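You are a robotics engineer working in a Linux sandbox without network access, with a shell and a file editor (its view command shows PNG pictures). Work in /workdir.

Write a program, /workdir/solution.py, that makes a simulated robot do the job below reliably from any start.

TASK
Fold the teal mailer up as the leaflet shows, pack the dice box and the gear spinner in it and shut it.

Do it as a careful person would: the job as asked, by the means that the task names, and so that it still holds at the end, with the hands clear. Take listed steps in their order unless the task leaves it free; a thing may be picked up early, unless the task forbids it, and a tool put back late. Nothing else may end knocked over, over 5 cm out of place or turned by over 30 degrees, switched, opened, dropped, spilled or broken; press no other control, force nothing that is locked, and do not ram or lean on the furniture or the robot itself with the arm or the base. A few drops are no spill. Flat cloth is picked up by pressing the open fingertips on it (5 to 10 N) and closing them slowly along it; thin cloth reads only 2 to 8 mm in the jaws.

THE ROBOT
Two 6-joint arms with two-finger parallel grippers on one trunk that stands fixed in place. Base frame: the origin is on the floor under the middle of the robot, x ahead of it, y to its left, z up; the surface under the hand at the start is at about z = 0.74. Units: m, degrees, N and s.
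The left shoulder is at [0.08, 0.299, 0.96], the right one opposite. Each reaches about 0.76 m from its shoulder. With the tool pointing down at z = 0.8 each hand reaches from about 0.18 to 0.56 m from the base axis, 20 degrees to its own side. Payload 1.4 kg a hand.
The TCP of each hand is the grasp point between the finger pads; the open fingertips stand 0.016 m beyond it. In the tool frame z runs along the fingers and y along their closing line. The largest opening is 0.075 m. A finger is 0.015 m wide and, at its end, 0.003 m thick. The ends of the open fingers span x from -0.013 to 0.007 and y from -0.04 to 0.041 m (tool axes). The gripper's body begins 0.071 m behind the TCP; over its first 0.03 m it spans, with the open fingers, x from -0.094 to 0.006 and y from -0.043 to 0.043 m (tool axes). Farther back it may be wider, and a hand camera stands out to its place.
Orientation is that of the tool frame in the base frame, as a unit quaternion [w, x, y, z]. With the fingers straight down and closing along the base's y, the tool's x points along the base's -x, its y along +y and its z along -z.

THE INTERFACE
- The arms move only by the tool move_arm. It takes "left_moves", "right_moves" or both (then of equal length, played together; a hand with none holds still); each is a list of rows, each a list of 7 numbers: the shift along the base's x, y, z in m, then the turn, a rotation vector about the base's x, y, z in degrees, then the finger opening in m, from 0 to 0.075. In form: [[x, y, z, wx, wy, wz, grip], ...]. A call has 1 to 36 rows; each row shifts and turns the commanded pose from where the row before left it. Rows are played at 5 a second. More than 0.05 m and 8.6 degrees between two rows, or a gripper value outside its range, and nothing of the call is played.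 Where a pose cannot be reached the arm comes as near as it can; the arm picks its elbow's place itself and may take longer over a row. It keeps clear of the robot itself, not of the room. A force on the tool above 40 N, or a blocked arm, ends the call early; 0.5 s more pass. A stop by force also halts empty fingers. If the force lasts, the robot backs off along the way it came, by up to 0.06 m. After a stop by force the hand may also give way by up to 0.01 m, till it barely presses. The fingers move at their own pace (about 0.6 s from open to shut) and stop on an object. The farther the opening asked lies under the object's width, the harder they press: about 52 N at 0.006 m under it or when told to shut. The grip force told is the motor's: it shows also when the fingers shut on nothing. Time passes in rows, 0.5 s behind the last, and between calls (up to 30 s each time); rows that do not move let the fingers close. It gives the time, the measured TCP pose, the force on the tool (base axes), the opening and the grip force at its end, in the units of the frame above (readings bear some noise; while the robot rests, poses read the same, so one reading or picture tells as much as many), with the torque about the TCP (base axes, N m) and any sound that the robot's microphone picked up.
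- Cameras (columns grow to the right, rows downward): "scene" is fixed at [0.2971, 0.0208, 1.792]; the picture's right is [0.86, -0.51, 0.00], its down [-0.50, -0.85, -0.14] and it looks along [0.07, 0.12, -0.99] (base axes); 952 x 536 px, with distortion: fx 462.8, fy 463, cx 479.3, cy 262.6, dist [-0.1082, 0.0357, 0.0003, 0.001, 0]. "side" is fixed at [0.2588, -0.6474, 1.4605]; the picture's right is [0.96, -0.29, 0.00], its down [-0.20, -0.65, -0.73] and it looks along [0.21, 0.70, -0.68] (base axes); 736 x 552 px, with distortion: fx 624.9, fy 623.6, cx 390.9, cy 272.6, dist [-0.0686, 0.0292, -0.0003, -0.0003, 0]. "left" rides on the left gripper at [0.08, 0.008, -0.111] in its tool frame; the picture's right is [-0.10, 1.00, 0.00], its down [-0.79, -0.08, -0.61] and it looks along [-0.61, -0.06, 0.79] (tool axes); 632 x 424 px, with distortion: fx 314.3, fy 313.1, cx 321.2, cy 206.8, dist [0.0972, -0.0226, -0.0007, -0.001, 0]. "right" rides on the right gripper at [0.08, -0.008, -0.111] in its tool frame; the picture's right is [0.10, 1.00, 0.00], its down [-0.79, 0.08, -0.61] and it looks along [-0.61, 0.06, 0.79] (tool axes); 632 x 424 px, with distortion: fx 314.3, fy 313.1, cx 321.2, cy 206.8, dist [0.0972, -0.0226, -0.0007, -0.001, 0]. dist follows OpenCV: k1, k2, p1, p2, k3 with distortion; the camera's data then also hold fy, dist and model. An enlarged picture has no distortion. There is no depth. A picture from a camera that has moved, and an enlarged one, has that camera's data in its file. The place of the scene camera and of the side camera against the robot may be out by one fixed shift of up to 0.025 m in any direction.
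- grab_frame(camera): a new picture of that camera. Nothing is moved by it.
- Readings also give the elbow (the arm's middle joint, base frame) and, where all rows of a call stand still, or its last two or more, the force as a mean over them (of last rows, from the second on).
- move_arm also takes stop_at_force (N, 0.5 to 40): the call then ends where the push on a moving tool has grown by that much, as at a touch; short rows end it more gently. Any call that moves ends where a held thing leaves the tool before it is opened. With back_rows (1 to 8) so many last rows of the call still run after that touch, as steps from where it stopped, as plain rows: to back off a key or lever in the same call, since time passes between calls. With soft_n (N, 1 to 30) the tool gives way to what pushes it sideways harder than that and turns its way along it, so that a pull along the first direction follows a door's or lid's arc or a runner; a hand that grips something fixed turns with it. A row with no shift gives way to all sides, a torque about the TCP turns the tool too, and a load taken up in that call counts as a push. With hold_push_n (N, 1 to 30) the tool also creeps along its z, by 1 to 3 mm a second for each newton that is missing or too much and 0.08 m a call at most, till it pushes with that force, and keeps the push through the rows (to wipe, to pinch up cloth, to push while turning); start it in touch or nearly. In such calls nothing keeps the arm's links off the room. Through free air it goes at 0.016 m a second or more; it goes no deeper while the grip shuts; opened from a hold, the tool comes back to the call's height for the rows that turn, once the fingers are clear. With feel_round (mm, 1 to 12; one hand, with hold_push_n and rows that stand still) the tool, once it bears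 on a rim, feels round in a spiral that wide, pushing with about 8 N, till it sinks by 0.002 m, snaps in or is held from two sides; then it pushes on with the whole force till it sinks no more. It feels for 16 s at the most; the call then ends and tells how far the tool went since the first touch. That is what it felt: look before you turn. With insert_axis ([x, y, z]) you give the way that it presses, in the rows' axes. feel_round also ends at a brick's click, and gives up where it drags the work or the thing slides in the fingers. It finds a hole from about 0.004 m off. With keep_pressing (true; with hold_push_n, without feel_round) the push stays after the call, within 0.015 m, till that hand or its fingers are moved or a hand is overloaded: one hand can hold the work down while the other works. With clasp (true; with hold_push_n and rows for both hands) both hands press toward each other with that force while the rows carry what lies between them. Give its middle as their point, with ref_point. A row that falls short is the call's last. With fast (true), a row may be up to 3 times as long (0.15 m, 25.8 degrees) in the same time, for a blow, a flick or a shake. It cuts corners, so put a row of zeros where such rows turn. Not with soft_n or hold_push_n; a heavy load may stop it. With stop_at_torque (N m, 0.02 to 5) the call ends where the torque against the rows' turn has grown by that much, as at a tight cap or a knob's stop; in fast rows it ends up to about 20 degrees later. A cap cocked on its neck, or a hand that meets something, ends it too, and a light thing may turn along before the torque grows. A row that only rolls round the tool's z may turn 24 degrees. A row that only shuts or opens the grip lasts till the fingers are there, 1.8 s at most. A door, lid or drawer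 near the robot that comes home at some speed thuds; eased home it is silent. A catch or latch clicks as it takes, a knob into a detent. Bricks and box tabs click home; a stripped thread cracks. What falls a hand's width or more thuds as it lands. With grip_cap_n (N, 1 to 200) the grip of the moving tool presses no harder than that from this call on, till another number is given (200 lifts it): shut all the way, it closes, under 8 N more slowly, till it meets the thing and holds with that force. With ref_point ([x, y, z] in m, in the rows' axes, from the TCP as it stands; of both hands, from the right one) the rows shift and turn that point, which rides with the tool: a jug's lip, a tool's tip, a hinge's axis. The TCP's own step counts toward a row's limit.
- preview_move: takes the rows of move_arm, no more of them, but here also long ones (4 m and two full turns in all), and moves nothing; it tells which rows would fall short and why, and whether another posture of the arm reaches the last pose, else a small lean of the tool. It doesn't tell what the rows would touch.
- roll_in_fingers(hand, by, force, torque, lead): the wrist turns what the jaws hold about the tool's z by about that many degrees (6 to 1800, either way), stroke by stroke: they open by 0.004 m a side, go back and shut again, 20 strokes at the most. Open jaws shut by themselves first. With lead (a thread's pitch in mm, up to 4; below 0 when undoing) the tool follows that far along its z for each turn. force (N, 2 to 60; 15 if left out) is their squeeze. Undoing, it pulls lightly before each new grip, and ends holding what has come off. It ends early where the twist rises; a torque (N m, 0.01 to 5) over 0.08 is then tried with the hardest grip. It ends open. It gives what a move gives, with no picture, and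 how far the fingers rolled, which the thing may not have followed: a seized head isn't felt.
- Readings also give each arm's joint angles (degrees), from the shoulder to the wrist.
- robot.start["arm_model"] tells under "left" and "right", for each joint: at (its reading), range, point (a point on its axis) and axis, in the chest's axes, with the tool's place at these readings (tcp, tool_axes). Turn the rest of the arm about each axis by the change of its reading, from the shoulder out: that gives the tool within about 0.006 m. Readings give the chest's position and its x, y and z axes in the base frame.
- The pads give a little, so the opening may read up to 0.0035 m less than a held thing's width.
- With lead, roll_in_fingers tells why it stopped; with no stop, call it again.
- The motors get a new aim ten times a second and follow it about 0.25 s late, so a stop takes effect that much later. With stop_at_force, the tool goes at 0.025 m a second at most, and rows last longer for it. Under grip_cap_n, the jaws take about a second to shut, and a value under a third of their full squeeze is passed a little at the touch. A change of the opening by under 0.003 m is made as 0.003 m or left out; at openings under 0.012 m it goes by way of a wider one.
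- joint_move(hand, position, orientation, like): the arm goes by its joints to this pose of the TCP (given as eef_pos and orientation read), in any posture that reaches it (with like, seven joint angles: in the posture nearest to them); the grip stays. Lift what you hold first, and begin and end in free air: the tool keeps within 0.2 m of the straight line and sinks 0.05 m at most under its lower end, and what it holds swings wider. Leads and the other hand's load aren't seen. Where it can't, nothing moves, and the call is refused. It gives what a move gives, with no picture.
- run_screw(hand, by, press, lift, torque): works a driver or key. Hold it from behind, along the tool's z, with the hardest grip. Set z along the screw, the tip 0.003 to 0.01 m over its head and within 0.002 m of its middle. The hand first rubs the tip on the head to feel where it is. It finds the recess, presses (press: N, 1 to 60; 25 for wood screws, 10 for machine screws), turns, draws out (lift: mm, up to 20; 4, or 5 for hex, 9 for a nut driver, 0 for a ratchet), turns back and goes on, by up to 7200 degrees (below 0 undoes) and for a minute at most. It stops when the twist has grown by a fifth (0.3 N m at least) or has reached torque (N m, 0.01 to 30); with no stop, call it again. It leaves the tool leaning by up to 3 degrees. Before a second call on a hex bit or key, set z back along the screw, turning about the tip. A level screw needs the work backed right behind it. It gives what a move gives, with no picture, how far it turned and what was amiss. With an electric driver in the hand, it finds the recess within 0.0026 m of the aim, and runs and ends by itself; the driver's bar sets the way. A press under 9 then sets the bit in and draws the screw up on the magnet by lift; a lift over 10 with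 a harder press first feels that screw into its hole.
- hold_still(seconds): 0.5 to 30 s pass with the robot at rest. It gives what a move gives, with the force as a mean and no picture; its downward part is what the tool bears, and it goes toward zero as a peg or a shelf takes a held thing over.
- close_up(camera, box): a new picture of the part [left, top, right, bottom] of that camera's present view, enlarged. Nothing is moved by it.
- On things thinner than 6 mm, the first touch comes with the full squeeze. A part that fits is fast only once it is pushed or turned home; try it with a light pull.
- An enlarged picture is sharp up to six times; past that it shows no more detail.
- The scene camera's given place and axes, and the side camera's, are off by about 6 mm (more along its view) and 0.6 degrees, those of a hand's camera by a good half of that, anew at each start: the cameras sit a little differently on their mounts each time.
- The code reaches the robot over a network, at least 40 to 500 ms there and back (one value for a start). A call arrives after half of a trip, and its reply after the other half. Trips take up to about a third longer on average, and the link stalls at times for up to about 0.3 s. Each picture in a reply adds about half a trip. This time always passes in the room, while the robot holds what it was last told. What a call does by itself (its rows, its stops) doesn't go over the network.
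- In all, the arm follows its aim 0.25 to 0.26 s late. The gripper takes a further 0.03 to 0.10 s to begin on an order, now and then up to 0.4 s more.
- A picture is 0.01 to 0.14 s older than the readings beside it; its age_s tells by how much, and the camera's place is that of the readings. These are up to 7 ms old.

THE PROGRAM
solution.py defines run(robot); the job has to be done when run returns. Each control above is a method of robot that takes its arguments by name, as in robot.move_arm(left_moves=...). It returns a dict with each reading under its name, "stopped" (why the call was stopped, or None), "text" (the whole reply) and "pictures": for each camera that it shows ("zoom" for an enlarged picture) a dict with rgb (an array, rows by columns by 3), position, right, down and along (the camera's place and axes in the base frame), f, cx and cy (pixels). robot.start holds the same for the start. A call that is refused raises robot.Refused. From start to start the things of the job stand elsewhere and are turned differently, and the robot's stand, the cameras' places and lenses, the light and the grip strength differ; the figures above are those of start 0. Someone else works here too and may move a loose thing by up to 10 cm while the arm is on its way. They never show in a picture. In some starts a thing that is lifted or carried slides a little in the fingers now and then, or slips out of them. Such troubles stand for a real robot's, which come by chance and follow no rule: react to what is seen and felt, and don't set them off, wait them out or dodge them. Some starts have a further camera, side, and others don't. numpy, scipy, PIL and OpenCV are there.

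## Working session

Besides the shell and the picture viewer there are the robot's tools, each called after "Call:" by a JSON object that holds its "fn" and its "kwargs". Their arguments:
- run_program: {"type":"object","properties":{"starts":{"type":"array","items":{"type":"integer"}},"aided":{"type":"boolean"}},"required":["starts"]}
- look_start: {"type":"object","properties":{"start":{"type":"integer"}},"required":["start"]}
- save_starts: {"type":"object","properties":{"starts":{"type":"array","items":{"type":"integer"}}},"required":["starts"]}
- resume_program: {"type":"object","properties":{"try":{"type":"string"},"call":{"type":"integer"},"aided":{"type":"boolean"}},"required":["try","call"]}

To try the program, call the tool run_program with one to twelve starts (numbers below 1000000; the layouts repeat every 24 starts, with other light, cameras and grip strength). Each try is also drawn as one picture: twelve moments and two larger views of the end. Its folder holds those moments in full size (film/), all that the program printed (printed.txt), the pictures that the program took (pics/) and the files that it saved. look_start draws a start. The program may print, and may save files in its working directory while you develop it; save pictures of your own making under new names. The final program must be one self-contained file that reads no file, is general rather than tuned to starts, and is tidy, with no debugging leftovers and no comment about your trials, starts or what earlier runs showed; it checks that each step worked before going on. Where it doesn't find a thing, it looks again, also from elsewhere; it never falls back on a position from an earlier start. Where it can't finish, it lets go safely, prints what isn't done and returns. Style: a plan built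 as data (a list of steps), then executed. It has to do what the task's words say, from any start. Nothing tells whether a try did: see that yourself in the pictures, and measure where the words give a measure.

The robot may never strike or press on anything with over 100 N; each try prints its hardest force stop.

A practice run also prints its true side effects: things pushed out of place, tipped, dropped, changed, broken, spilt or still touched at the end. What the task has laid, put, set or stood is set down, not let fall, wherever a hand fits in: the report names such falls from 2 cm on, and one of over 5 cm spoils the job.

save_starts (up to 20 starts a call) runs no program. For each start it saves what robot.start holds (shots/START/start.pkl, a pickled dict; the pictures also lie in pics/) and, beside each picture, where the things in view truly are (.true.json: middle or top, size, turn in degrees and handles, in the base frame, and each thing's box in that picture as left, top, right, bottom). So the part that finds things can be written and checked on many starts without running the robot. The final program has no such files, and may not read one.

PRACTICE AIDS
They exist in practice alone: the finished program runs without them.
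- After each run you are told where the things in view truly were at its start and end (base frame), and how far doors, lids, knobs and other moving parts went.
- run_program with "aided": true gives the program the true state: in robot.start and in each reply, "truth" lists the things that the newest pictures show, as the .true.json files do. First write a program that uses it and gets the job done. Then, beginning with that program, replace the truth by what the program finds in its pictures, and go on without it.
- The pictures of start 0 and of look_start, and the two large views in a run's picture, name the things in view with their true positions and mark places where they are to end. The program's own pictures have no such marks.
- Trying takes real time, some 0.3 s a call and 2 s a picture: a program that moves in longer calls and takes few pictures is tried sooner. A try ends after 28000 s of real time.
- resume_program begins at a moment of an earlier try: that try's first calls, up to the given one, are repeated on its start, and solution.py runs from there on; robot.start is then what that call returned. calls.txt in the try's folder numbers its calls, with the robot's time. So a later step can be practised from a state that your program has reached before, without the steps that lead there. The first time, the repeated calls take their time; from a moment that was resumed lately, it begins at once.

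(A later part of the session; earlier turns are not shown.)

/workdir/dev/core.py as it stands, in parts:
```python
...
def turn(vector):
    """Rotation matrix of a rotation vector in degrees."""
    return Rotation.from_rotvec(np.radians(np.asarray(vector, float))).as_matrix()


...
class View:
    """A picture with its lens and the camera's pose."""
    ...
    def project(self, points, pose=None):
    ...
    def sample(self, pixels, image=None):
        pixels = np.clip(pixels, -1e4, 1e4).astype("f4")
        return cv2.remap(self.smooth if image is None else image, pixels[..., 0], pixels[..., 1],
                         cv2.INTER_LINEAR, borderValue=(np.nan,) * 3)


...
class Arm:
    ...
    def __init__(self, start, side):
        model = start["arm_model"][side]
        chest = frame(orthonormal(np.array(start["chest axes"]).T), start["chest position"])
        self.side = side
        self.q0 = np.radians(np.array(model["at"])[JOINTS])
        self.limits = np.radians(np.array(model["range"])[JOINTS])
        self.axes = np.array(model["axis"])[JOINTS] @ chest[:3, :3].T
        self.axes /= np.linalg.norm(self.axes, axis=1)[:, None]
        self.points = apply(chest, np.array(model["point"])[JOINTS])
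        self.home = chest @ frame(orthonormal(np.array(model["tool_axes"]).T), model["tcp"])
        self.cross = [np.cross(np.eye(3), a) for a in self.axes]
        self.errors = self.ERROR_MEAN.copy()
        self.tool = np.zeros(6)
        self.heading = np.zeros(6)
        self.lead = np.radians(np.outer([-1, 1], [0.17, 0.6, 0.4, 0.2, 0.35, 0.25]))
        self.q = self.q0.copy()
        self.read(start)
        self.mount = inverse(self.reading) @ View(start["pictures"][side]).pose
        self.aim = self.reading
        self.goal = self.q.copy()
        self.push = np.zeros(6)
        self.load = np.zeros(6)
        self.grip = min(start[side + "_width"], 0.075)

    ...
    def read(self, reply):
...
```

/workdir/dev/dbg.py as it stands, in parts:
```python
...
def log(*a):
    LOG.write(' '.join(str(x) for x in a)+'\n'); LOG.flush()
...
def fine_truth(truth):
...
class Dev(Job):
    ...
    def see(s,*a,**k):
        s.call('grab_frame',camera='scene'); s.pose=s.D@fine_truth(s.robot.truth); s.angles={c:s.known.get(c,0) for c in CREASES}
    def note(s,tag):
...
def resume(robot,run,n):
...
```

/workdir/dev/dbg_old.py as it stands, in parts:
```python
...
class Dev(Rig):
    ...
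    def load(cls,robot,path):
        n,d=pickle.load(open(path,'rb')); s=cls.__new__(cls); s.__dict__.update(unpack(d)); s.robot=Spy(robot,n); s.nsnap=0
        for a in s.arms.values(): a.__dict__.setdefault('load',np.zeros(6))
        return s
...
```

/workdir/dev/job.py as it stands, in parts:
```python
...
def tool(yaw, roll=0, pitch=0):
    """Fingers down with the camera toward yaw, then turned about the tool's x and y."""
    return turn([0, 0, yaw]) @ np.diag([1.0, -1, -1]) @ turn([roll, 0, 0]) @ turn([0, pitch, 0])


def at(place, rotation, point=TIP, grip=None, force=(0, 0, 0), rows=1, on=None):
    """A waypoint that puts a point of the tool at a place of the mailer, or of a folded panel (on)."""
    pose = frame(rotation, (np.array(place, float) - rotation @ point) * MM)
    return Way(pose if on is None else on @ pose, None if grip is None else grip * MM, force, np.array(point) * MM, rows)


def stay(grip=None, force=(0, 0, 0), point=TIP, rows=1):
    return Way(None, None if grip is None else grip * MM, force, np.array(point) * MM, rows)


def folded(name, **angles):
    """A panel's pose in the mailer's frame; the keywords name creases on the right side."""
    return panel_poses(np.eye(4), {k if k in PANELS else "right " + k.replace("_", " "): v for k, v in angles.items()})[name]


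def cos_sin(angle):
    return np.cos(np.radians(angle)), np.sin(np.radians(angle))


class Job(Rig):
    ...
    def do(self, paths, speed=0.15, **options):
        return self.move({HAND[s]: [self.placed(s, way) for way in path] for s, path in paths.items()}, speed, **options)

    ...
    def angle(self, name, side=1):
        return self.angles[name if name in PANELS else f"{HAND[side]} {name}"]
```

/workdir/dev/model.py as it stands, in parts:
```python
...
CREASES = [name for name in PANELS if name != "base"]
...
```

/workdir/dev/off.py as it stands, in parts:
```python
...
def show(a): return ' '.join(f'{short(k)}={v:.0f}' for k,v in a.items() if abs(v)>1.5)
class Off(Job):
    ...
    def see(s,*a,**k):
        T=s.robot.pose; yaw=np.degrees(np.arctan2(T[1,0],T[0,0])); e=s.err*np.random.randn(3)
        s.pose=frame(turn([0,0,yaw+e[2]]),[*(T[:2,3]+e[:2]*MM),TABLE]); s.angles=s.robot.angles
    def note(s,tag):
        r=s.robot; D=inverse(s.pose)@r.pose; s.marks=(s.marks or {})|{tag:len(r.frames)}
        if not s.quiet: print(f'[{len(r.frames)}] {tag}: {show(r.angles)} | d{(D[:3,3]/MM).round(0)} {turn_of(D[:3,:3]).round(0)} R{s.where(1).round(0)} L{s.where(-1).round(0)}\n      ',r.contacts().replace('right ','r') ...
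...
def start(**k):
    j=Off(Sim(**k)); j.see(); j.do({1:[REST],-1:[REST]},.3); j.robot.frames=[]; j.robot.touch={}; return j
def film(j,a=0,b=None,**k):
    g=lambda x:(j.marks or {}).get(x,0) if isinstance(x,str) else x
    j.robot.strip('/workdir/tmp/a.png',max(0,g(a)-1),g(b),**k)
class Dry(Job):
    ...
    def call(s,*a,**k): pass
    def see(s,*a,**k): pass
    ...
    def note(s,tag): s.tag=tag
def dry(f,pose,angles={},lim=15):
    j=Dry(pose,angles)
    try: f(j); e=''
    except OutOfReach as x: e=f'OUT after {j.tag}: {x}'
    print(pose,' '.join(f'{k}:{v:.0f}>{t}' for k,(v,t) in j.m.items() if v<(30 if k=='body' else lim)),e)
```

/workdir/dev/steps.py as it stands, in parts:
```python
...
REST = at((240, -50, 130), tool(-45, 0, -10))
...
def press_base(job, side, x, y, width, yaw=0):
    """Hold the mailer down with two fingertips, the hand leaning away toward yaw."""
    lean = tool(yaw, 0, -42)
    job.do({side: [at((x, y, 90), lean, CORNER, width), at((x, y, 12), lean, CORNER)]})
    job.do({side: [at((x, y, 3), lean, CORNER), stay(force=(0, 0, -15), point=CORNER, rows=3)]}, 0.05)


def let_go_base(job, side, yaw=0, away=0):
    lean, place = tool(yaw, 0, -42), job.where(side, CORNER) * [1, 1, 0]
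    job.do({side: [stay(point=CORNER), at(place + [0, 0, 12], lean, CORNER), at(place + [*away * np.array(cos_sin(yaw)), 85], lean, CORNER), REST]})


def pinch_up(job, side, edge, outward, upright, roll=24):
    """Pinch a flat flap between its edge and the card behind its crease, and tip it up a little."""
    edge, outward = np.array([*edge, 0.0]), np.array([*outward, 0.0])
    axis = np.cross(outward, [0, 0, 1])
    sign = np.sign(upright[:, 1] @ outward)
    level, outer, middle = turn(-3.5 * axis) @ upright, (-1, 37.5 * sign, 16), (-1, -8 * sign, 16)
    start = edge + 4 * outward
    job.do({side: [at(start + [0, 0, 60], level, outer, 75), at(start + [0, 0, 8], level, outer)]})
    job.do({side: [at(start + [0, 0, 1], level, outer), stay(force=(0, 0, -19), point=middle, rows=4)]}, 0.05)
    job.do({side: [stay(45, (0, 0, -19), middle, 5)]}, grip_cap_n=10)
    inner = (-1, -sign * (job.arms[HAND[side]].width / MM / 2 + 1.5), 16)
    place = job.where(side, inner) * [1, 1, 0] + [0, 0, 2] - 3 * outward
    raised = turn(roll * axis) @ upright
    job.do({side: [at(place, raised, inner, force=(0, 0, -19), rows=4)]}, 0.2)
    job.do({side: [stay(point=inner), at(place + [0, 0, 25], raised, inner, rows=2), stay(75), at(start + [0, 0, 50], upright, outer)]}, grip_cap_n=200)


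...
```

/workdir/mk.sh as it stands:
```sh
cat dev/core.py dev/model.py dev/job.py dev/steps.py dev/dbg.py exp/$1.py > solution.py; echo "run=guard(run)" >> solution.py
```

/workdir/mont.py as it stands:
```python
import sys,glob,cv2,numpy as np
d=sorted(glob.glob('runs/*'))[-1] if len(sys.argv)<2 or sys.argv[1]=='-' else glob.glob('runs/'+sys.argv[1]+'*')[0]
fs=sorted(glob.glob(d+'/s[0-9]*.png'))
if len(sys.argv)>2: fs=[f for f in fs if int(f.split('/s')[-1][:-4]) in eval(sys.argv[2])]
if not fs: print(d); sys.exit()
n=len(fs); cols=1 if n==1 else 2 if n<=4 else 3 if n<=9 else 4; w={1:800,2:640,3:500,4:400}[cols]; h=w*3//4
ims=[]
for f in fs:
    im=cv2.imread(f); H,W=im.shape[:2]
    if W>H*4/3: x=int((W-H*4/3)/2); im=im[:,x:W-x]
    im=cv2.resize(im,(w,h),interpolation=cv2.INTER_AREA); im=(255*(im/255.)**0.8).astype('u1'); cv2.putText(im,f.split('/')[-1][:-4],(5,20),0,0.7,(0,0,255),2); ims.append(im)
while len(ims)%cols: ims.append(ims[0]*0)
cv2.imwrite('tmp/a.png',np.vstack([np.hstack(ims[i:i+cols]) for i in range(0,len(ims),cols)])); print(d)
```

View /workdir/tmp/a.png

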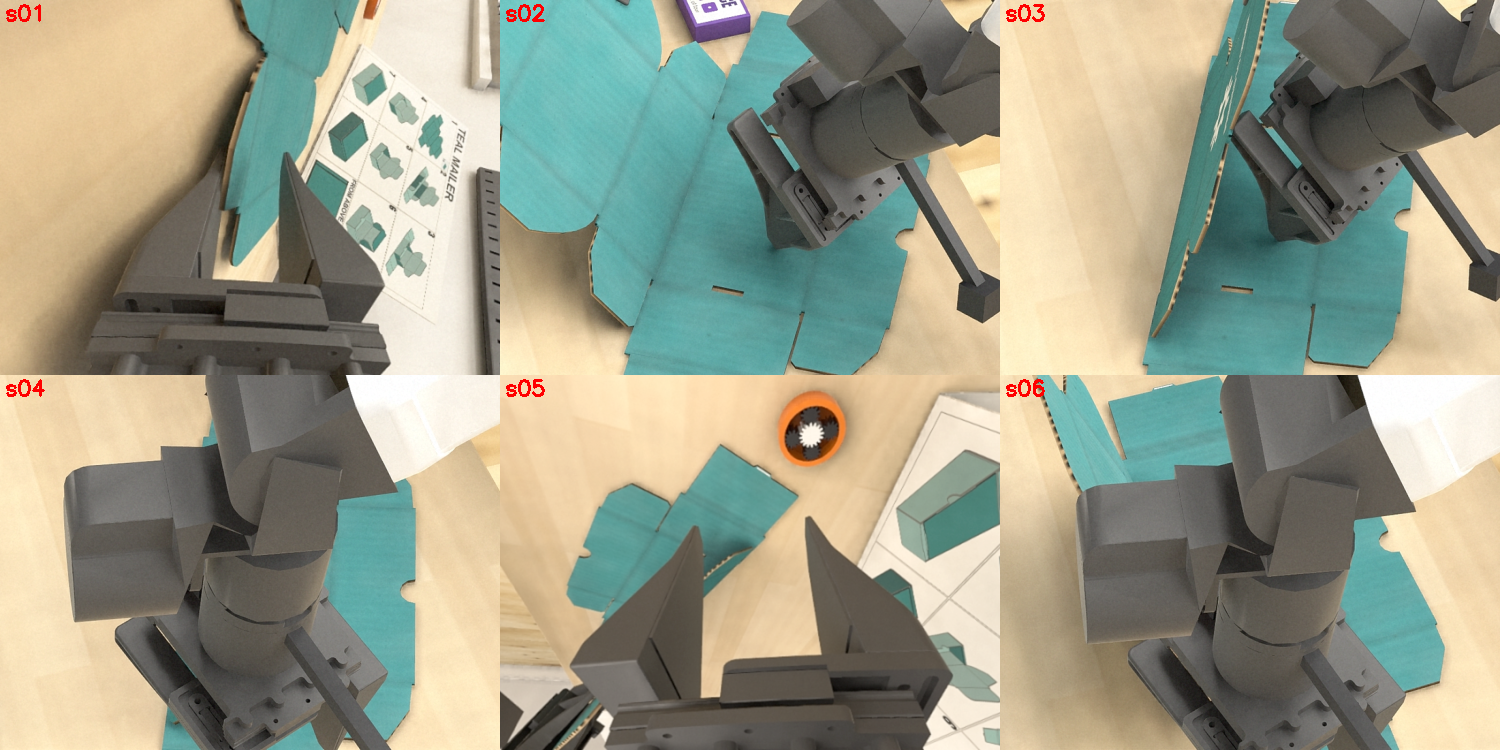

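```bash
cd /workdir && cat >> dev/steps.py <<'E'


EAR_GRIP = (101, -80, 1.3), turn([0, 0, -40]) @ turn([0, 90, 0]) @ tool(90)


def raise_front(job, side):
    pinch_up(job, side, (126.9, -76), (1, 0), tool(-90), 26)
    job.note("pinched")
    press_base(job, -side, 0, 26, 0)
    spatula, lower = turn([0, 65, 0]) @ tool(90), (-1, 15, 16)
    straight, slanted = turn([0, 0, -15]) @ spatula, turn([0, 0, -40]) @ spatula
    job.do({side: [at((170, -85, 80), tool(0, 0, -55), grip=30), at((155, -84, 30), straight, lower), at((138, -80, 3.5), straight, lower)]})
    job.do({side: [at((118, -78, 3.5), straight, lower), at((101, -80, 3.5), slanted, lower)]}, 0.04)
    job.note("under")
    job.do({side: [at(*EAR_GRIP, grip=0, rows=5, on=folded("right front ear", front=3, front_ear=27))]})
    job.note("shut")

    def swing(angle):
        return at(*EAR_GRIP, on=folded("right front ear", front=angle, front_ear=np.interp(angle, [10, 50], [27, 0])))

    job.do({side: [swing(a) for a in range(10, 91, 10)]}, 0.08)
    job.note("90")
    job.do({side: [swing(a) for a in (100, 110, 120, 130, 140, 148)]}, 0.08)
    job.call("hold_still", seconds=5)
    job.note("over")
    job.do({side: [swing(a) for a in range(130, 79, -10)]}, 0.1)
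    job.note("back")
    job.do({side: [stay(30, rows=3), at((150, -122, 1.3), EAR_GRIP[1], on=folded("front", front=80))]})
    job.do({side: [REST]})
    job.note("done")
E
cat > tmp/s2.py <<'E'
exec(open('/workdir/dev/off.py').read())
for p in[(x,y,-90) for x in(.42,.44,.47) for y in(0,.03)]: dry(lambda j:raise_front(j,1),p)
pinch_up=lambda *a:0
j=start(pose=(.44,0,-90),angles={'right front ear':8,'back':72,'lid':-3}); raise_front(j,1); film(j,0,n=12,eyes=((.35,-.45,.3),),at=(.04,-.02,.05))
E
python3 tmp/s2.py
```

```text
(0.42, 0, -90) r6:-0>pinched OUT after pinched: the right hand cannot reach [ 0.337 -0.169  0.806]
(0.42, 0.03, -90) r3:13>pinched r4:12>0 r6:2>pinched OUT after pinched: the right hand cannot reach [ 0.336 -0.136  0.798]
(0.44, 0, -90) r4:15>0 r6:-0>pinched OUT after pinched: the right hand cannot reach [ 0.357 -0.169  0.806]
(0.44, 0.03, -90) r4:8>0 r6:0>pinched OUT after pinched: the right hand cannot reach [ 0.356 -0.136  0.798]
(0.47, 0, -90) r4:10>0 r6:4>pinched OUT after pinched: the right hand cannot reach [ 0.387 -0.171  0.809]
(0.47, 0.03, -90) r4:1>0 r6:4>pinched OUT after pinched: the right hand cannot reach [ 0.386 -0.137  0.802]
[0] pinched: back=71 lid=-3 rfe=8 | d[ 0. -0. -0.] [-0. -0. -0.] R[239. -50. 129.] L[239. -50. 129.]
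       Traceback (most recent call last):
  File "/workdir/tmp/s2.py", line 4, in <module>
    j=start(pose=(.44,0,-90),angles={'right front ear':8,'back':72,'lid':-3}); raise_front(j,1); film(j,0,n=12,eyes=((.35,-.45,.3),),at=(.04,-.02,.05))
                                                                               ~~~~~~~~~~~^^^^^
  File "steps", line 138, in raise_front
  File "job", line 44, in do
  File "core", line 440, in move
  File "<string>", line 18, in rows
  File "core", line 393, in rows
offline.OutOfReach: the right hand cannot reach [ 0.357 -0.169  0.806]
```

```bash
cd /workdir && python3 - <<'E'
s=open('dev/steps.py').read()
s=s.replace("EAR_GRIP = (101, -80, 1.3), turn([0, 0, -40]) @ turn([0, 90, 0]) @ tool(90)","EAR_GRIP = (100, -84, 1.3), turn([0, 0, -45]) @ turn([0, 90, 0]) @ tool(-90)")
s=s.replace("spatula, lower = turn([0, 65, 0]) @ tool(90), (-1, 15, 16)","spatula, lower = turn([0, 65, 0]) @ tool(-90), (-1, -15, 16)").replace("turn([0, 0, -40]) @ spatula","turn([0, 0, -45]) @ spatula")
s=s.replace("[at((170, -85, 80), tool(0, 0, -55), grip=30), at((155, -84, 30), straight, lower),","[at((160, -84, 40), straight, lower, 30),").replace("at((101, -80, 3.5), slanted","at((100, -84, 3.5), slanted")
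s=s.replace("np.interp(angle, [10, 50], [27, 0])","np.interp(angle, [10, 50, 95, 140], [27, 0, 0, -18])").replace("at((150, -122, 1.3), EAR_GRIP[1]","at((140, -124, 1.3), EAR_GRIP[1]")
open('dev/steps.py','w').write(s)
E
cat > tmp/s2.py <<'E'
exec(open('/workdir/dev/off.py').read())
for p in[(x,y,a) for x in(.44,.47) for y in(0,.04) for a in(-90,-75)]: dry(lambda j:raise_front(j,1),p)
pinch_up=lambda *a:0
j=start(pose=(.46,0,-90),angles={'right front ear':8,'back':72,'lid':-3}); raise_front(j,1); film(j,0,n=12,eyes=((.35,-.45,.3),),at=(.04,-.02,.05))
E
python3 tmp/s2.py
```

```text
(0.44, 0, -90) r4:4>pinched body:24>pinched OUT after pinched: the right hand cannot reach [ 0.351 -0.108  0.764]
(0.44, 0, -75) r4:3>90 r6:14>90 OUT after 90: the right hand cannot reach [ 0.446 -0.111  0.777]
(0.44, 0.04, -90) r4:2>pinched body:24>pinched OUT after pinched: the right hand cannot reach [ 0.351 -0.068  0.764]
(0.44, 0.04, -75) r4:5>90 r6:9>90 OUT after 90: the right hand cannot reach [ 0.446 -0.071  0.777]
(0.47, 0, -90) r4:0>under OUT after under: the right hand cannot reach [ 0.378 -0.106  0.761]
(0.47, 0, -75) r4:3>90 OUT after 90: the right hand cannot reach [ 0.471 -0.113  0.78 ]
(0.47, 0.04, -90) r4:-0>0 OUT after 0: the right hand cannot reach [ 0.393 -0.04   0.796]
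(0.47, 0.04, -75) r4:6>90 OUT after 90: the right hand cannot reach [ 0.471 -0.073  0.78 ]
[0] pinched: back=71 lid=-3 rfe=8 | d[ 0. -0. -0.] [-0. -0. -0.] R[239. -50. 129.] L[239. -50. 129.]
       
   near limit right [ 14.  54. 153. -88.  62.  76.]
[53] under: front=2 back=71 lid=-3 rfe=18 | d[ 0.  0. -0.] [-0. -0. -0.] R[ 97. -80.  16.] L[-6. 24.  7.]
       L.m0~base:9.2 L.p0~base:6.9 R.m0~rfront ear:0.6 R.m0~table:7.0 R.m1~rfront ear:0.8Traceback (most recent call last):
  File "/workdir/tmp/s2.py", line 4, in <module>
    j=start(pose=(.46,0,-90),angles={'right front ear':8,'back':72,'lid':-3}); raise_front(j,1); film(j,0,n=12,eyes=((.35,-.45,.3),),at=(.04,-.02,.05))
                                                                               ~~~~~~~~~~~^^^^^
  File "steps", line 141, in raise_front
  File "job", line 44, in do
  File "core", line 440, in move
  File "<string>", line 18, in rows
  File "core", line 393, in rows
offline.OutOfReach: the right hand cannot reach [ 0.368 -0.106  0.762]
```

```bash
cd /workdir && cat exp/e10.py | cut -c1-260 | head -40; echo ----; cat exp/e11.py | cut -c1-260 | head -30
```

```text
def run(robot):
    b=Dev.load(robot,'/workdir/runs/016_start22/ck_up.pkl'); h='right'
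    b.D=b.M@inverse(frame(turn([0,0,-84.8]),[0.38,0.0372,0.74]))
    I=(-1,-39,16); O=(-1,37.5,16); C=(5,0,16); RL=TOOL(180,0,-40); RR=TOOL(0,40,0); X=55
    b.move({h:[b.W(None,RR,I,w=75),b.W([40,-45,25],TOOL(0,-25,0),I),b.W([X,-125,40],TOOL(0,0,0),O,75),b.W([X,-125,20],RR,O),b.W([X,-120,2.5],RR,O)]},grip_cap_n=200)
    b.move({'left':[b.W([-55,5,70],RL,C,75),b.W([-55,5,10],RL,C),b.W([-55,5,3],RL,C),b.W(None,RL,C,f=(0,0,-22))]})
    b.move({h:[b.W([X,-102,3],RR,O)]},0.04)
    def arc(a,f=0,r=42):
        c,s=cs(a); return b.W([X,-51.5-r*c-2*s,2+r*s],RR,O,f=(0,f*s,f*c))
    def go(a0,top,f=4):
        b.move({h:[arc(a,min(f,a/10)) for a in np.arange(a0,top,10)]+[arc(top,f)]},0.08); b.st(h,top,O); log('        F',spring(b,h))
    def back(top,last):
        b.move({h:[arc(a,min(2,a/20)) for a in np.arange(top,last,-10)]+[arc(last)]},0.1); b.st(h,'   back',O)
    go(5,85); back(85,10); go(10,85); back(85,10); go(10,85); b.call('hold_still',seconds=20); b.st(h,'   wait',O);log('        F',spring(b,h)); back(85,10)
    b.call('hold_still',seconds=10); b.st(h,'   wait',O); retruth(b)
    X=10; O=(-1,-3,16); RR=TOOL(0,30,0)
    b.move({h:[b.W([40,-110,20],TOOL(0,30,0),(-1,37.5,16)),b.W([X,-110,20],RR,O,0),b.W([X,-100,15],RR,O,0)],'left':[b.W([-55,5,15],RL,C,0,rows=4),b.W([-10,42,15],RL,C),b.W([-10,42,3],RL,C),b.W(None,RL,C,f=(0,0,-22))]})
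    last=20
    for top in (110,130,150,170):
        go(last,top); b.snap(h); last=top-90; back(top,last)
----
def run(robot):
    b=resume(robot,'021',55); h='right'; retruth(b)
    C=(5,0,16); RL=TOOL(180,0,-40)
    X=22; O=(-1,-3,16); RR=TOOL(0,30,0)
    def arc(a,f=0,r=45):
        c,s=cs(a); return b.W([X,-51.5-r*c-2*s,2+r*s],RR,O,f=(0,f*s,f*c-f*0.5*s))
    def go(a0,top,f=4):
        b.move({h:[arc(a,min(f,a/15)) for a in np.arange(a0,top,10)]+[arc(top,f)]},0.08); b.st(h,top,O); log('        F',spring(b,h))
    def back(top,last):
        b.move({h:[arc(a,0) for a in np.arange(top,last,-10)]+[arc(last)]},0.1); b.st(h,'   back',O)
    b.move({'left':[b.W([-55,5,15],RL,C),b.W([-55,95,15],RL,C),b.W([15,125,15],RL,C),b.W([15,125,3],RL,C),b.W(None,RL,C,f=(0,0,-25))]})
    b.move({h:[b.W([40,-135,15],TOOL(0,30,0),(-1,37.5,16)),b.W([40,-150,65],TOOL(0,0,0),(-1,37.5,16)),b.W([X,-125,65],TOOL(0,0,0),(-1,0,16),0,rows=5),b.W([X,-125,20],TOOL(0,0,0),(-1,0,16),0,rows=5),b.W([X,-112,15],RR,O,0),b.W([X,-100,15],RR,O,0)]})
    last=20
    for top in (110,130,150,175):
        go(last,top); b.snap(h); last=top-95; back(top,last)
```

```bash
cd /workdir && python3 - <<'E'
s=open('dev/steps.py').read()
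s=s[:s.index('EAR_GRIP =')]+'''def raise_front(job, side):
    for _ in range(2):
        pinch_up(job, side, (30, -112.2), (0, -1), tool(0), 22)
        job.see()
        job.note("pinched")
        if job.angle("front") > 7:
            break
    scoop, pad = tool(0, 42), (-1, 15, 16)

    def arc(angle, force=0):
        c, s = cos_sin(angle)
        reach = np.interp(angle, [10, 60], [51, 43])
        return at((26, -51.5 - reach * c - 2 * s, 1 + reach * s), scoop, pad, force=(0, force * s, force * (c - 0.4 * s)))

    job.do({side: [at((26, -128, 25), scoop, pad, 30)]})
    press_base(job, -side, 0, 26, 0)
    job.do({side: [at((26, -120, 2.5), scoop, pad), at((26, -103, 2.5), scoop, pad)]}, 0.04)
    job.note("under")
    job.do({side: [arc(a, min(4, a / 15)) for a in range(10, 91, 10)]}, 0.08)
    job.note("90")
    job.do({side: [arc(a, 4 + (a - 90) / 20) for a in range(100, 151, 10)]}, 0.08)
    job.call("hold_still", seconds=10)
    job.note("over")
    job.do({side: [arc(a, (a - 70) / 20) for a in range(130, 59, -10)] + [at((26, -110, 45), scoop, pad), at((26, -125, 100), tool(0, 20), pad), REST]}, 0.12)
    let_go_base(job, -side)
    job.note("done")
'''
s=s.replace("grip_cap_n=10)","grip_cap_n=12)")
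open('dev/steps.py','w').write(s)
E
cat > tmp/s2.py <<'E'
exec(open('/workdir/dev/off.py').read())
for p in[(x,0,-90) for x in(.42,.44,.47,.5)]: dry(lambda j:raise_front(j,1),p,{'front':8})
pinch_up=lambda *a:0
j=start(pose=(.44,0,-90),angles={'front':8,'back':72,'lid':-3}); raise_front(j,1); film(j,0,n=12,eyes=((.45,-.25,.25),),at=(.0,-.02,.05))
E
python3 tmp/s2.py
```

```text
(0.42, 0, -90) r4:10>0 body:21>pinched 
(0.44, 0, -90) r4:5>0 
(0.47, 0, -90)  OUT after 0: the right hand cannot reach [ 0.403 -0.031  0.769]
(0.5, 0, -90)  OUT after 0: the right hand cannot reach [ 0.429 -0.031  0.767]
[0] pinched: front=8 back=71 lid=-3 | d[ 0.  0. -0.] [-0. -0. -0.] R[239. -50. 129.] L[239. -50. 129.]
       
[42] under: front=8 back=71 lid=-3 | d[ 0.  0. -0.] [-0. -0. -0.] R[ 26. -95.  12.] L[-6. 24.  7.]
       L.m0~base:9.3 L.p0~base:6.6 R.p0~front:2.2 R.p0~table:2.1
[54] 90: front=91 back=71 lid=-3 | d[ 0.  0. -0.] [-0. -0.  0.] R[ 25. -41.  56.] L[-6. 24.  7.]
       L.m0~base:9.1 L.p0~base:6.7 R.p0~front:4.2
[113] over: front=143 back=70 lid=-2 lfe=-9 rfe=-9 | d[ 0.  2. -0.] [-0.  0.  0.] R[25. -6. 37.] L[-6. 25.  7.]
       L.m0~base:9.0 L.p0~base:10.7 R.p0~front:13.6 base~lfront ear:41.0 base~rfront ear:41.0 lfront ear~louter:6.2 rfront ear~router:6.2
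[157] done: front=71 back=70 lid=-2 lfe=-6 rfe=-6 | d[ 0.  2. -0.] [-0. -0.  0.] R[242. -50. 130.] L[242. -50. 130.]
       L.m0~base:7.4 L.p0~base:9.2 R.m0~front:0.4 R.p0~front:4.1
```

```bash
cd /workdir && cat > tmp/lay.py <<'E'
import pickle
exec(open('dev/core.py').read())
ims=[]
for k in range(24):
    st=pickle.load(open(f'shots/{k}/start.pkl','rb')); v=View(st['pictures']['scene'])
    X,Y=np.meshgrid(np.linspace(.9,.1,240),np.linspace(.55,-.55,330),indexing='ij'); uv=v.project(np.dstack([X,Y,0*X+.74]))
    im=np.nan_to_num(v.sample(uv,v.rgb.astype('f4'))).astype('u1')[...,::-1].copy()
    for x,c in((.3,(0,0,255)),(.35,(0,160,255)),(.65,(255,0,0))):
        r=int((.9-x)*300); im[r,::3]=c
    cv2.putText(im,str(k),(3,18),0,.6,(0,0,255),2); ims.append(im)
cv2.imwrite('tmp/a.png',np.vstack([np.hstack(ims[i:i+6]) for i in range(0,24,6)]))
E
python3 tmp/lay.py
```

```text
(no output)
```

View /workdir/tmp/a.png

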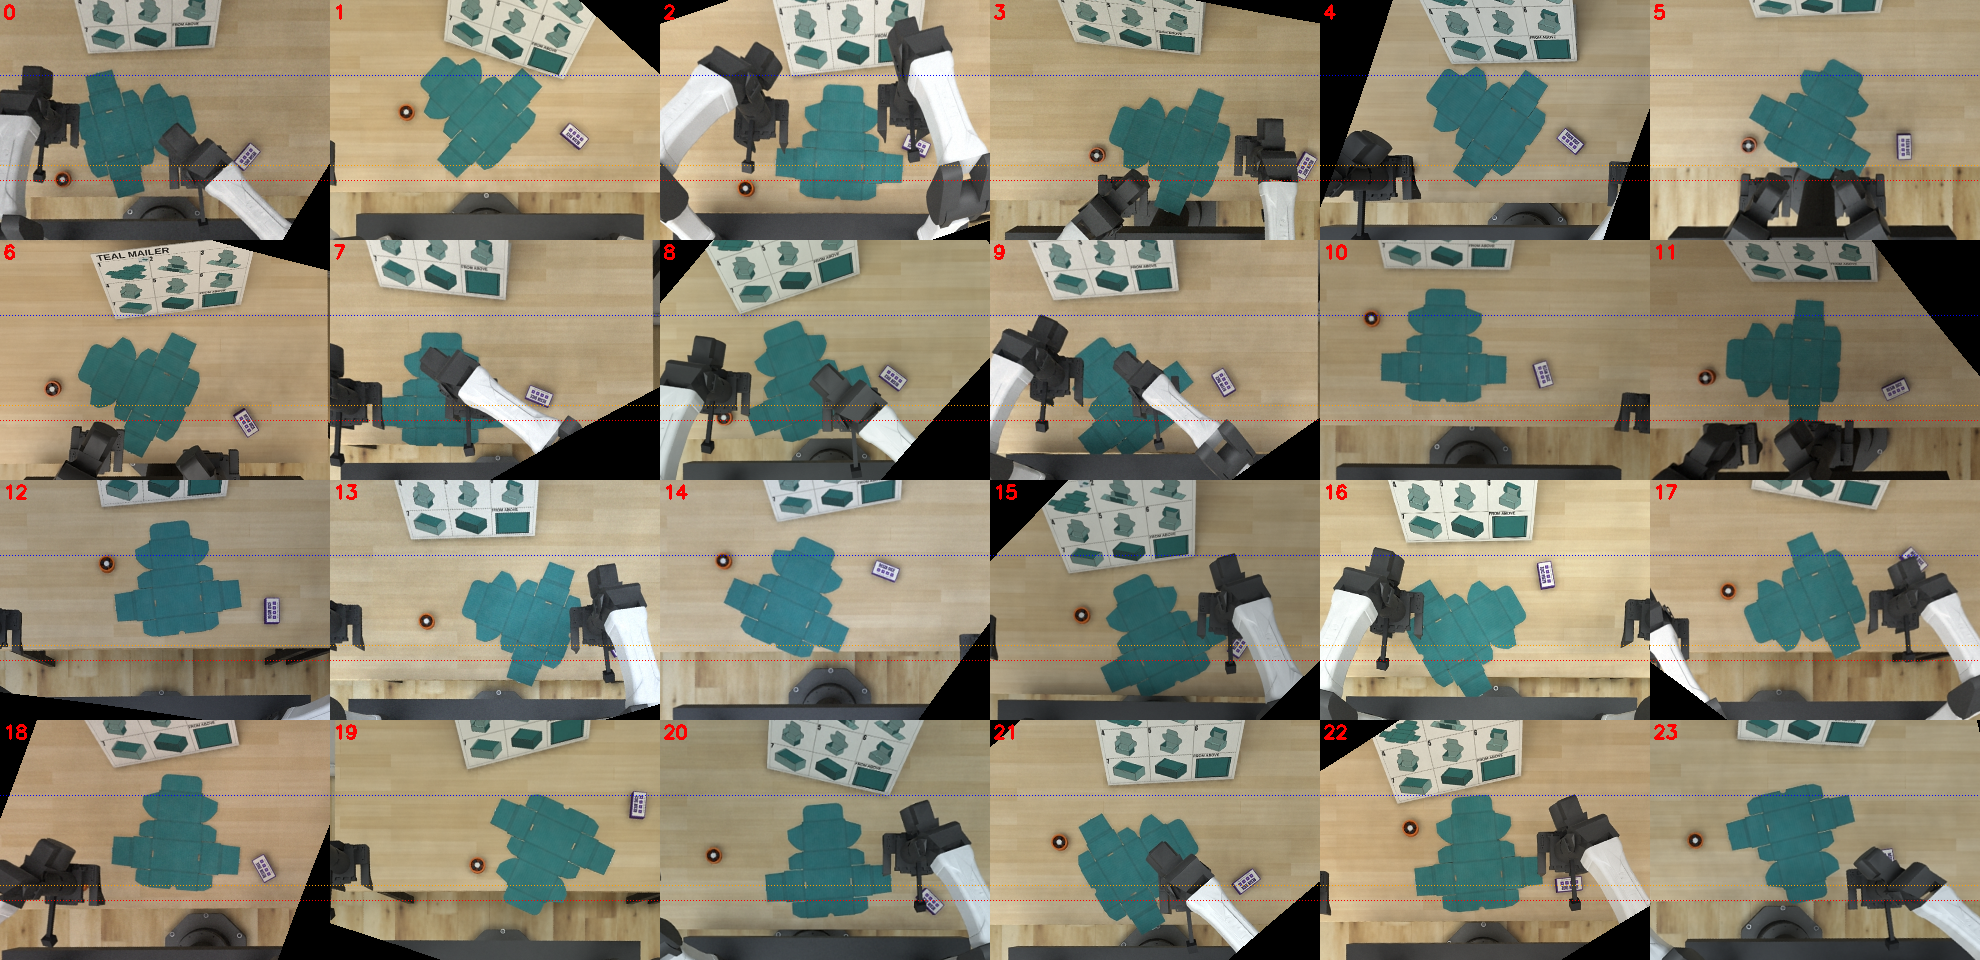

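```bash
cd /workdir
sed -i 's/pinch_up(job, side, (30, -112.2), (0, -1), tool(0), 22)/pinch_up(job, side, (30, -112.2), (0, -1), tool(0, 0, -20), 20)/' dev/steps.py
python3 - <<'E'
s=open('/workdir/dev/steps.py').read()
s=s.replace("(-1, 37.5 * sign, 16), (-1, -8 * sign, 16)","(low, 37.5 * sign, 16), (low, -8 * sign, 16)").replace("    sign = np.sign(upright[:, 1] @ outward)\n","    sign, low = np.sign(upright[:, 1] @ outward), -1 if abs(upright[2, 0]) < 0.05 else 5\n").replace("inner = (-1, -sign","inner = (low, -sign")
open('/workdir/dev/steps.py','w').write(s)
s=open('/workdir/dev/dbg.py').read()
s=s.replace("s.call('grab_frame',camera='scene'); s.pose=s.D@fine_truth(s.robot.truth); s.angles={c:s.known.get(c,0) for c in CREASES}","""T=None
        for c in('left','right','side','scene'):
            s.call('grab_frame',camera=c); X=fine_truth(s.robot.truth); T=T if X is None else X
        s.pose=s.D@T; s.angles={c:s.known.get(c,0) for c in CREASES}""")
open('/workdir/dev/dbg.py','w').write(s)
E
cat > tmp/s2.py <<'E'
exec(open('/workdir/dev/off.py').read())
for p in[(x,0,-90) for x in(.43,.45,.47)]: dry(lambda j:raise_front(j,1),p,{'front':8})
E
python3 tmp/s2.py
cat > exp/f1.py <<'E'
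def run(robot):
    j=resume(robot,'033',92); j.see()
    j.snaps=[('under','right'),('90','right'),('over','right'),('done','scene')]
    raise_front(j,1); j.see(); j.note('end'); log(show(j.angles))
E
sh mk.sh f1
```

```text
(0.43, 0, -90)  
(0.45, 0, -90)  
(0.47, 0, -90)  
```

Call:
{"fn": "resume_program", "kwargs": {"try": "033_start22", "call": 92, "aided": true}}

```text
start 22: the program ran to its end; ended at 226 s after 39 calls; force stops 0; side effects: none; picture: runs/034_start22/film.png
truly, at the start (base frame, m): teal mailer middle [0.38, 0.037, 0.741], turned -85.0 degrees; dice box middle [0.351, -0.26, 0.749], turned 95.0 degrees; teal mailer inside top [0.384, 0.037, 0.743], turned -85.0 degrees; gear spinner middle [0.537, 0.261, 0.748], turned 26.0 degrees; teal mailer right inner wall middle [0.397, -0.143, 0.741], turned to -0.0 degrees (shut 90.0, open 0.0); teal mailer right wall top middle [0.394, -0.11, 0.741], turned to -0.0 degrees (shut 90.0, open 0.0); teal mailer right outer wall middle [0.391, -0.076, 0.741], turned to -0.0 degrees (shut 90.0, open 0.0); teal mailer right front ear middle [0.309, -0.072, 0.741], turned to -0.0 degrees (shut 90.0, open 0.0); teal mailer right back ear middle [0.47, -0.058, 0.741], turned to 0.0 degrees (shut 90.0, open 0.0); teal mailer front wall middle [0.299, 0.03, 0.741], turned to 0.0 degrees (shut 90.0, open 0.0); teal mailer right lid wing middle [0.551, -0.042, 0.741], turned to 0.0 degrees (shut 90.0, open 0.0); teal mailer back wall middle [0.462, 0.045, 0.741], turned to -0.0 degrees (shut 90.0, open 0.0); teal mailer lid middle [0.542, 0.052, 0.741], turned to -0.0 degrees (shut 90.0, open 0.0); teal mailer left inner wall middle [0.364, 0.217, 0.741], turned to -0.0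 degrees (shut 90.0, open 0.0); teal mailer left front ear middle [0.291, 0.132, 0.741], turned to -0.0 degrees (shut 90.0, open 0.0); teal mailer left outer wall middle [0.37, 0.151, 0.741], turned to -0.0 degrees (shut 90.0, open 0.0)
truly, at the end (base frame, m): teal mailer middle [0.46, -0.007, 0.741], turned -82.0 degrees; dice box middle [0.351, -0.275, 0.749], turned 90.0 degrees; teal mailer inside top [0.464, -0.007, 0.743], turned -82.0 degrees; gear spinner middle [0.537, 0.261, 0.748], turned 26.0 degrees; teal mailer left inner wall middle [0.436, 0.172, 0.743], turned to -0.0 degrees (shut 90.0, open 0.0); teal mailer right inner wall middle [0.484, -0.186, 0.743], turned to 0.1 degrees (shut 90.0, open 0.0); teal mailer left wall top middle [0.44, 0.139, 0.742], turned to 0.0 degrees (shut 90.0, open 0.0); teal mailer right wall top middle [0.479, -0.154, 0.742], turned to 0.2 degrees (shut 90.0, open 0.0); teal mailer right front ear middle [0.397, -0.119, 0.755], turned to 1.2 degrees (shut 90.0, open 0.0); teal mailer left front ear middle [0.37, 0.084, 0.755], turned to 0.1 degrees (shut 90.0, open 0.0); teal mailer left outer wall middle [0.445, 0.106, 0.742], turned to 0.8 degrees (shut 90.0, open 0.0); teal mailer right outer wall middle [0.475, -0.12, 0.742], turned to 0.8 degrees (shut 90.0, open 0.0); teal mailer left lid wing middle [0.543, 0.099, 0.843], turned to 0.0 degrees (shut 90.0, open 0.0); teal mailer left back ear middle [0.508, 0.103, 0.769], turned to -0.9 degrees (shut 90.0, open 0.0); teal mailer right back ear middle [0.535, -0.101, 0.769], turned to -0.9 degrees (shut 90.0, open 0.0); teal mailer right lid wing middle [0.566, -0.088, 0.844], turned to 6.0 degrees (shut 90.0, open 0.0)
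truly, parts that move: teal mailer right inner wall turns from 90 (shut) to 0 (open) degrees: -0 at the start, -0 to 0.1 on the way, 0.1 at the end; teal mailer right wall top turns from 90 (shut) to 0 (open) degrees: -0 at the start, -0 to 0.2 on the way, 0.2 at the end; teal mailer right outer wall turns from 90 (shut) to 0 (open) degrees: -0 at the start, -0 to 0.9 on the way, 0.8 at the end; teal mailer right front ear turns from 90 (shut) to 0 (open) degrees: -0 at the start, -0 to 1.3 on the way, 1.2 at the end; teal mailer right back ear turns from 90 (shut) to 0 (open) degrees: 0 at the start, -0.9 to 0.1 on the way, -0.9 at the end; teal mailer front wall turns from 90 (shut) to 0 (open) degrees: 0 at the start, 0 to 52 on the way, 27.3 at the end; teal mailer right lid wing turns from 90 (shut) to 0 (open) degrees: 0 at the start, 0 to 23.8 on the way, 6 at the end; teal mailer back wall turns from 90 (shut) to 0 (open) degrees: -0 at the start, -0 to 134.9 on the way, 69.4 at the end
```

```bash
cd /workdir && d=$(python3 mont.py) && cut -c1-200 $d/log.txt
```

```text
[105] 176s pinched: front=5 back=72 lid=-8 | d[-0.  0.] 0 z[(0, 0)] R[ 24. -85.  52.] [-1.  2. -1.] w75 L[253.  60. 127.] [-0. -1. -1.] w55
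[114] 190s pinched: front=8 back=71 lid=-8 | d[0. 0.] -0 z[(0, 0)] R[ 23. -80.  52.] [-1.  3. -1.] w75 L[254.  58. 127.] [ 0. -1. -0.] w55
[118] 199s under: back=71 front=10 lid=-8 rw=6 | d[0. 0.] -0 z[(0, 0)] R[ 24. -95.  12.] [-1. -2.  1.] w30 L[-5. 27.  5.] [ 1.  1. 16.] w0
     snap 1 right back=71 front=10 lid=-8 rw=6
[120] 202s 90: back=71 front=52 lid=-8 | d[1. 5.] 2 z[(0, 0)] R[ 30. -57.  36.] [ 2. -8.  1.] w30 L[-6. 30.  5.] [ 2.  2. 14.] w0
     snap 2 right back=71 front=52 lid=-8
[123] 215s over: front=52 back=71 lid=-8 | d[1. 8.] 4 z[(1, 0)] R[ 34. -33.   9.] [  2. -11.   9.] w30 L[-6. 31.  5.] [ 1.  2. 14.] w0
     snap 3 right front=52 back=71 lid=-8
[126] 225s done: rw=6 | d[1. 8.] 4 z[(0, 0)] R[240. -48. 129.] [-1. -2.  0.] w30 L[238. -48. 127.] [ 1.  3. -0.] w0
     snap 4 scene rw=6
[131] 225s end: rw=6 | d[0. 0.] -0 z[(0, 0)] R[235. -72. 129.] [-1. -2.  0.] w30 L[242. -39. 127.] [ 1.  3. -0.] w0
front=27 back=69 lid=-8 rw=6
```

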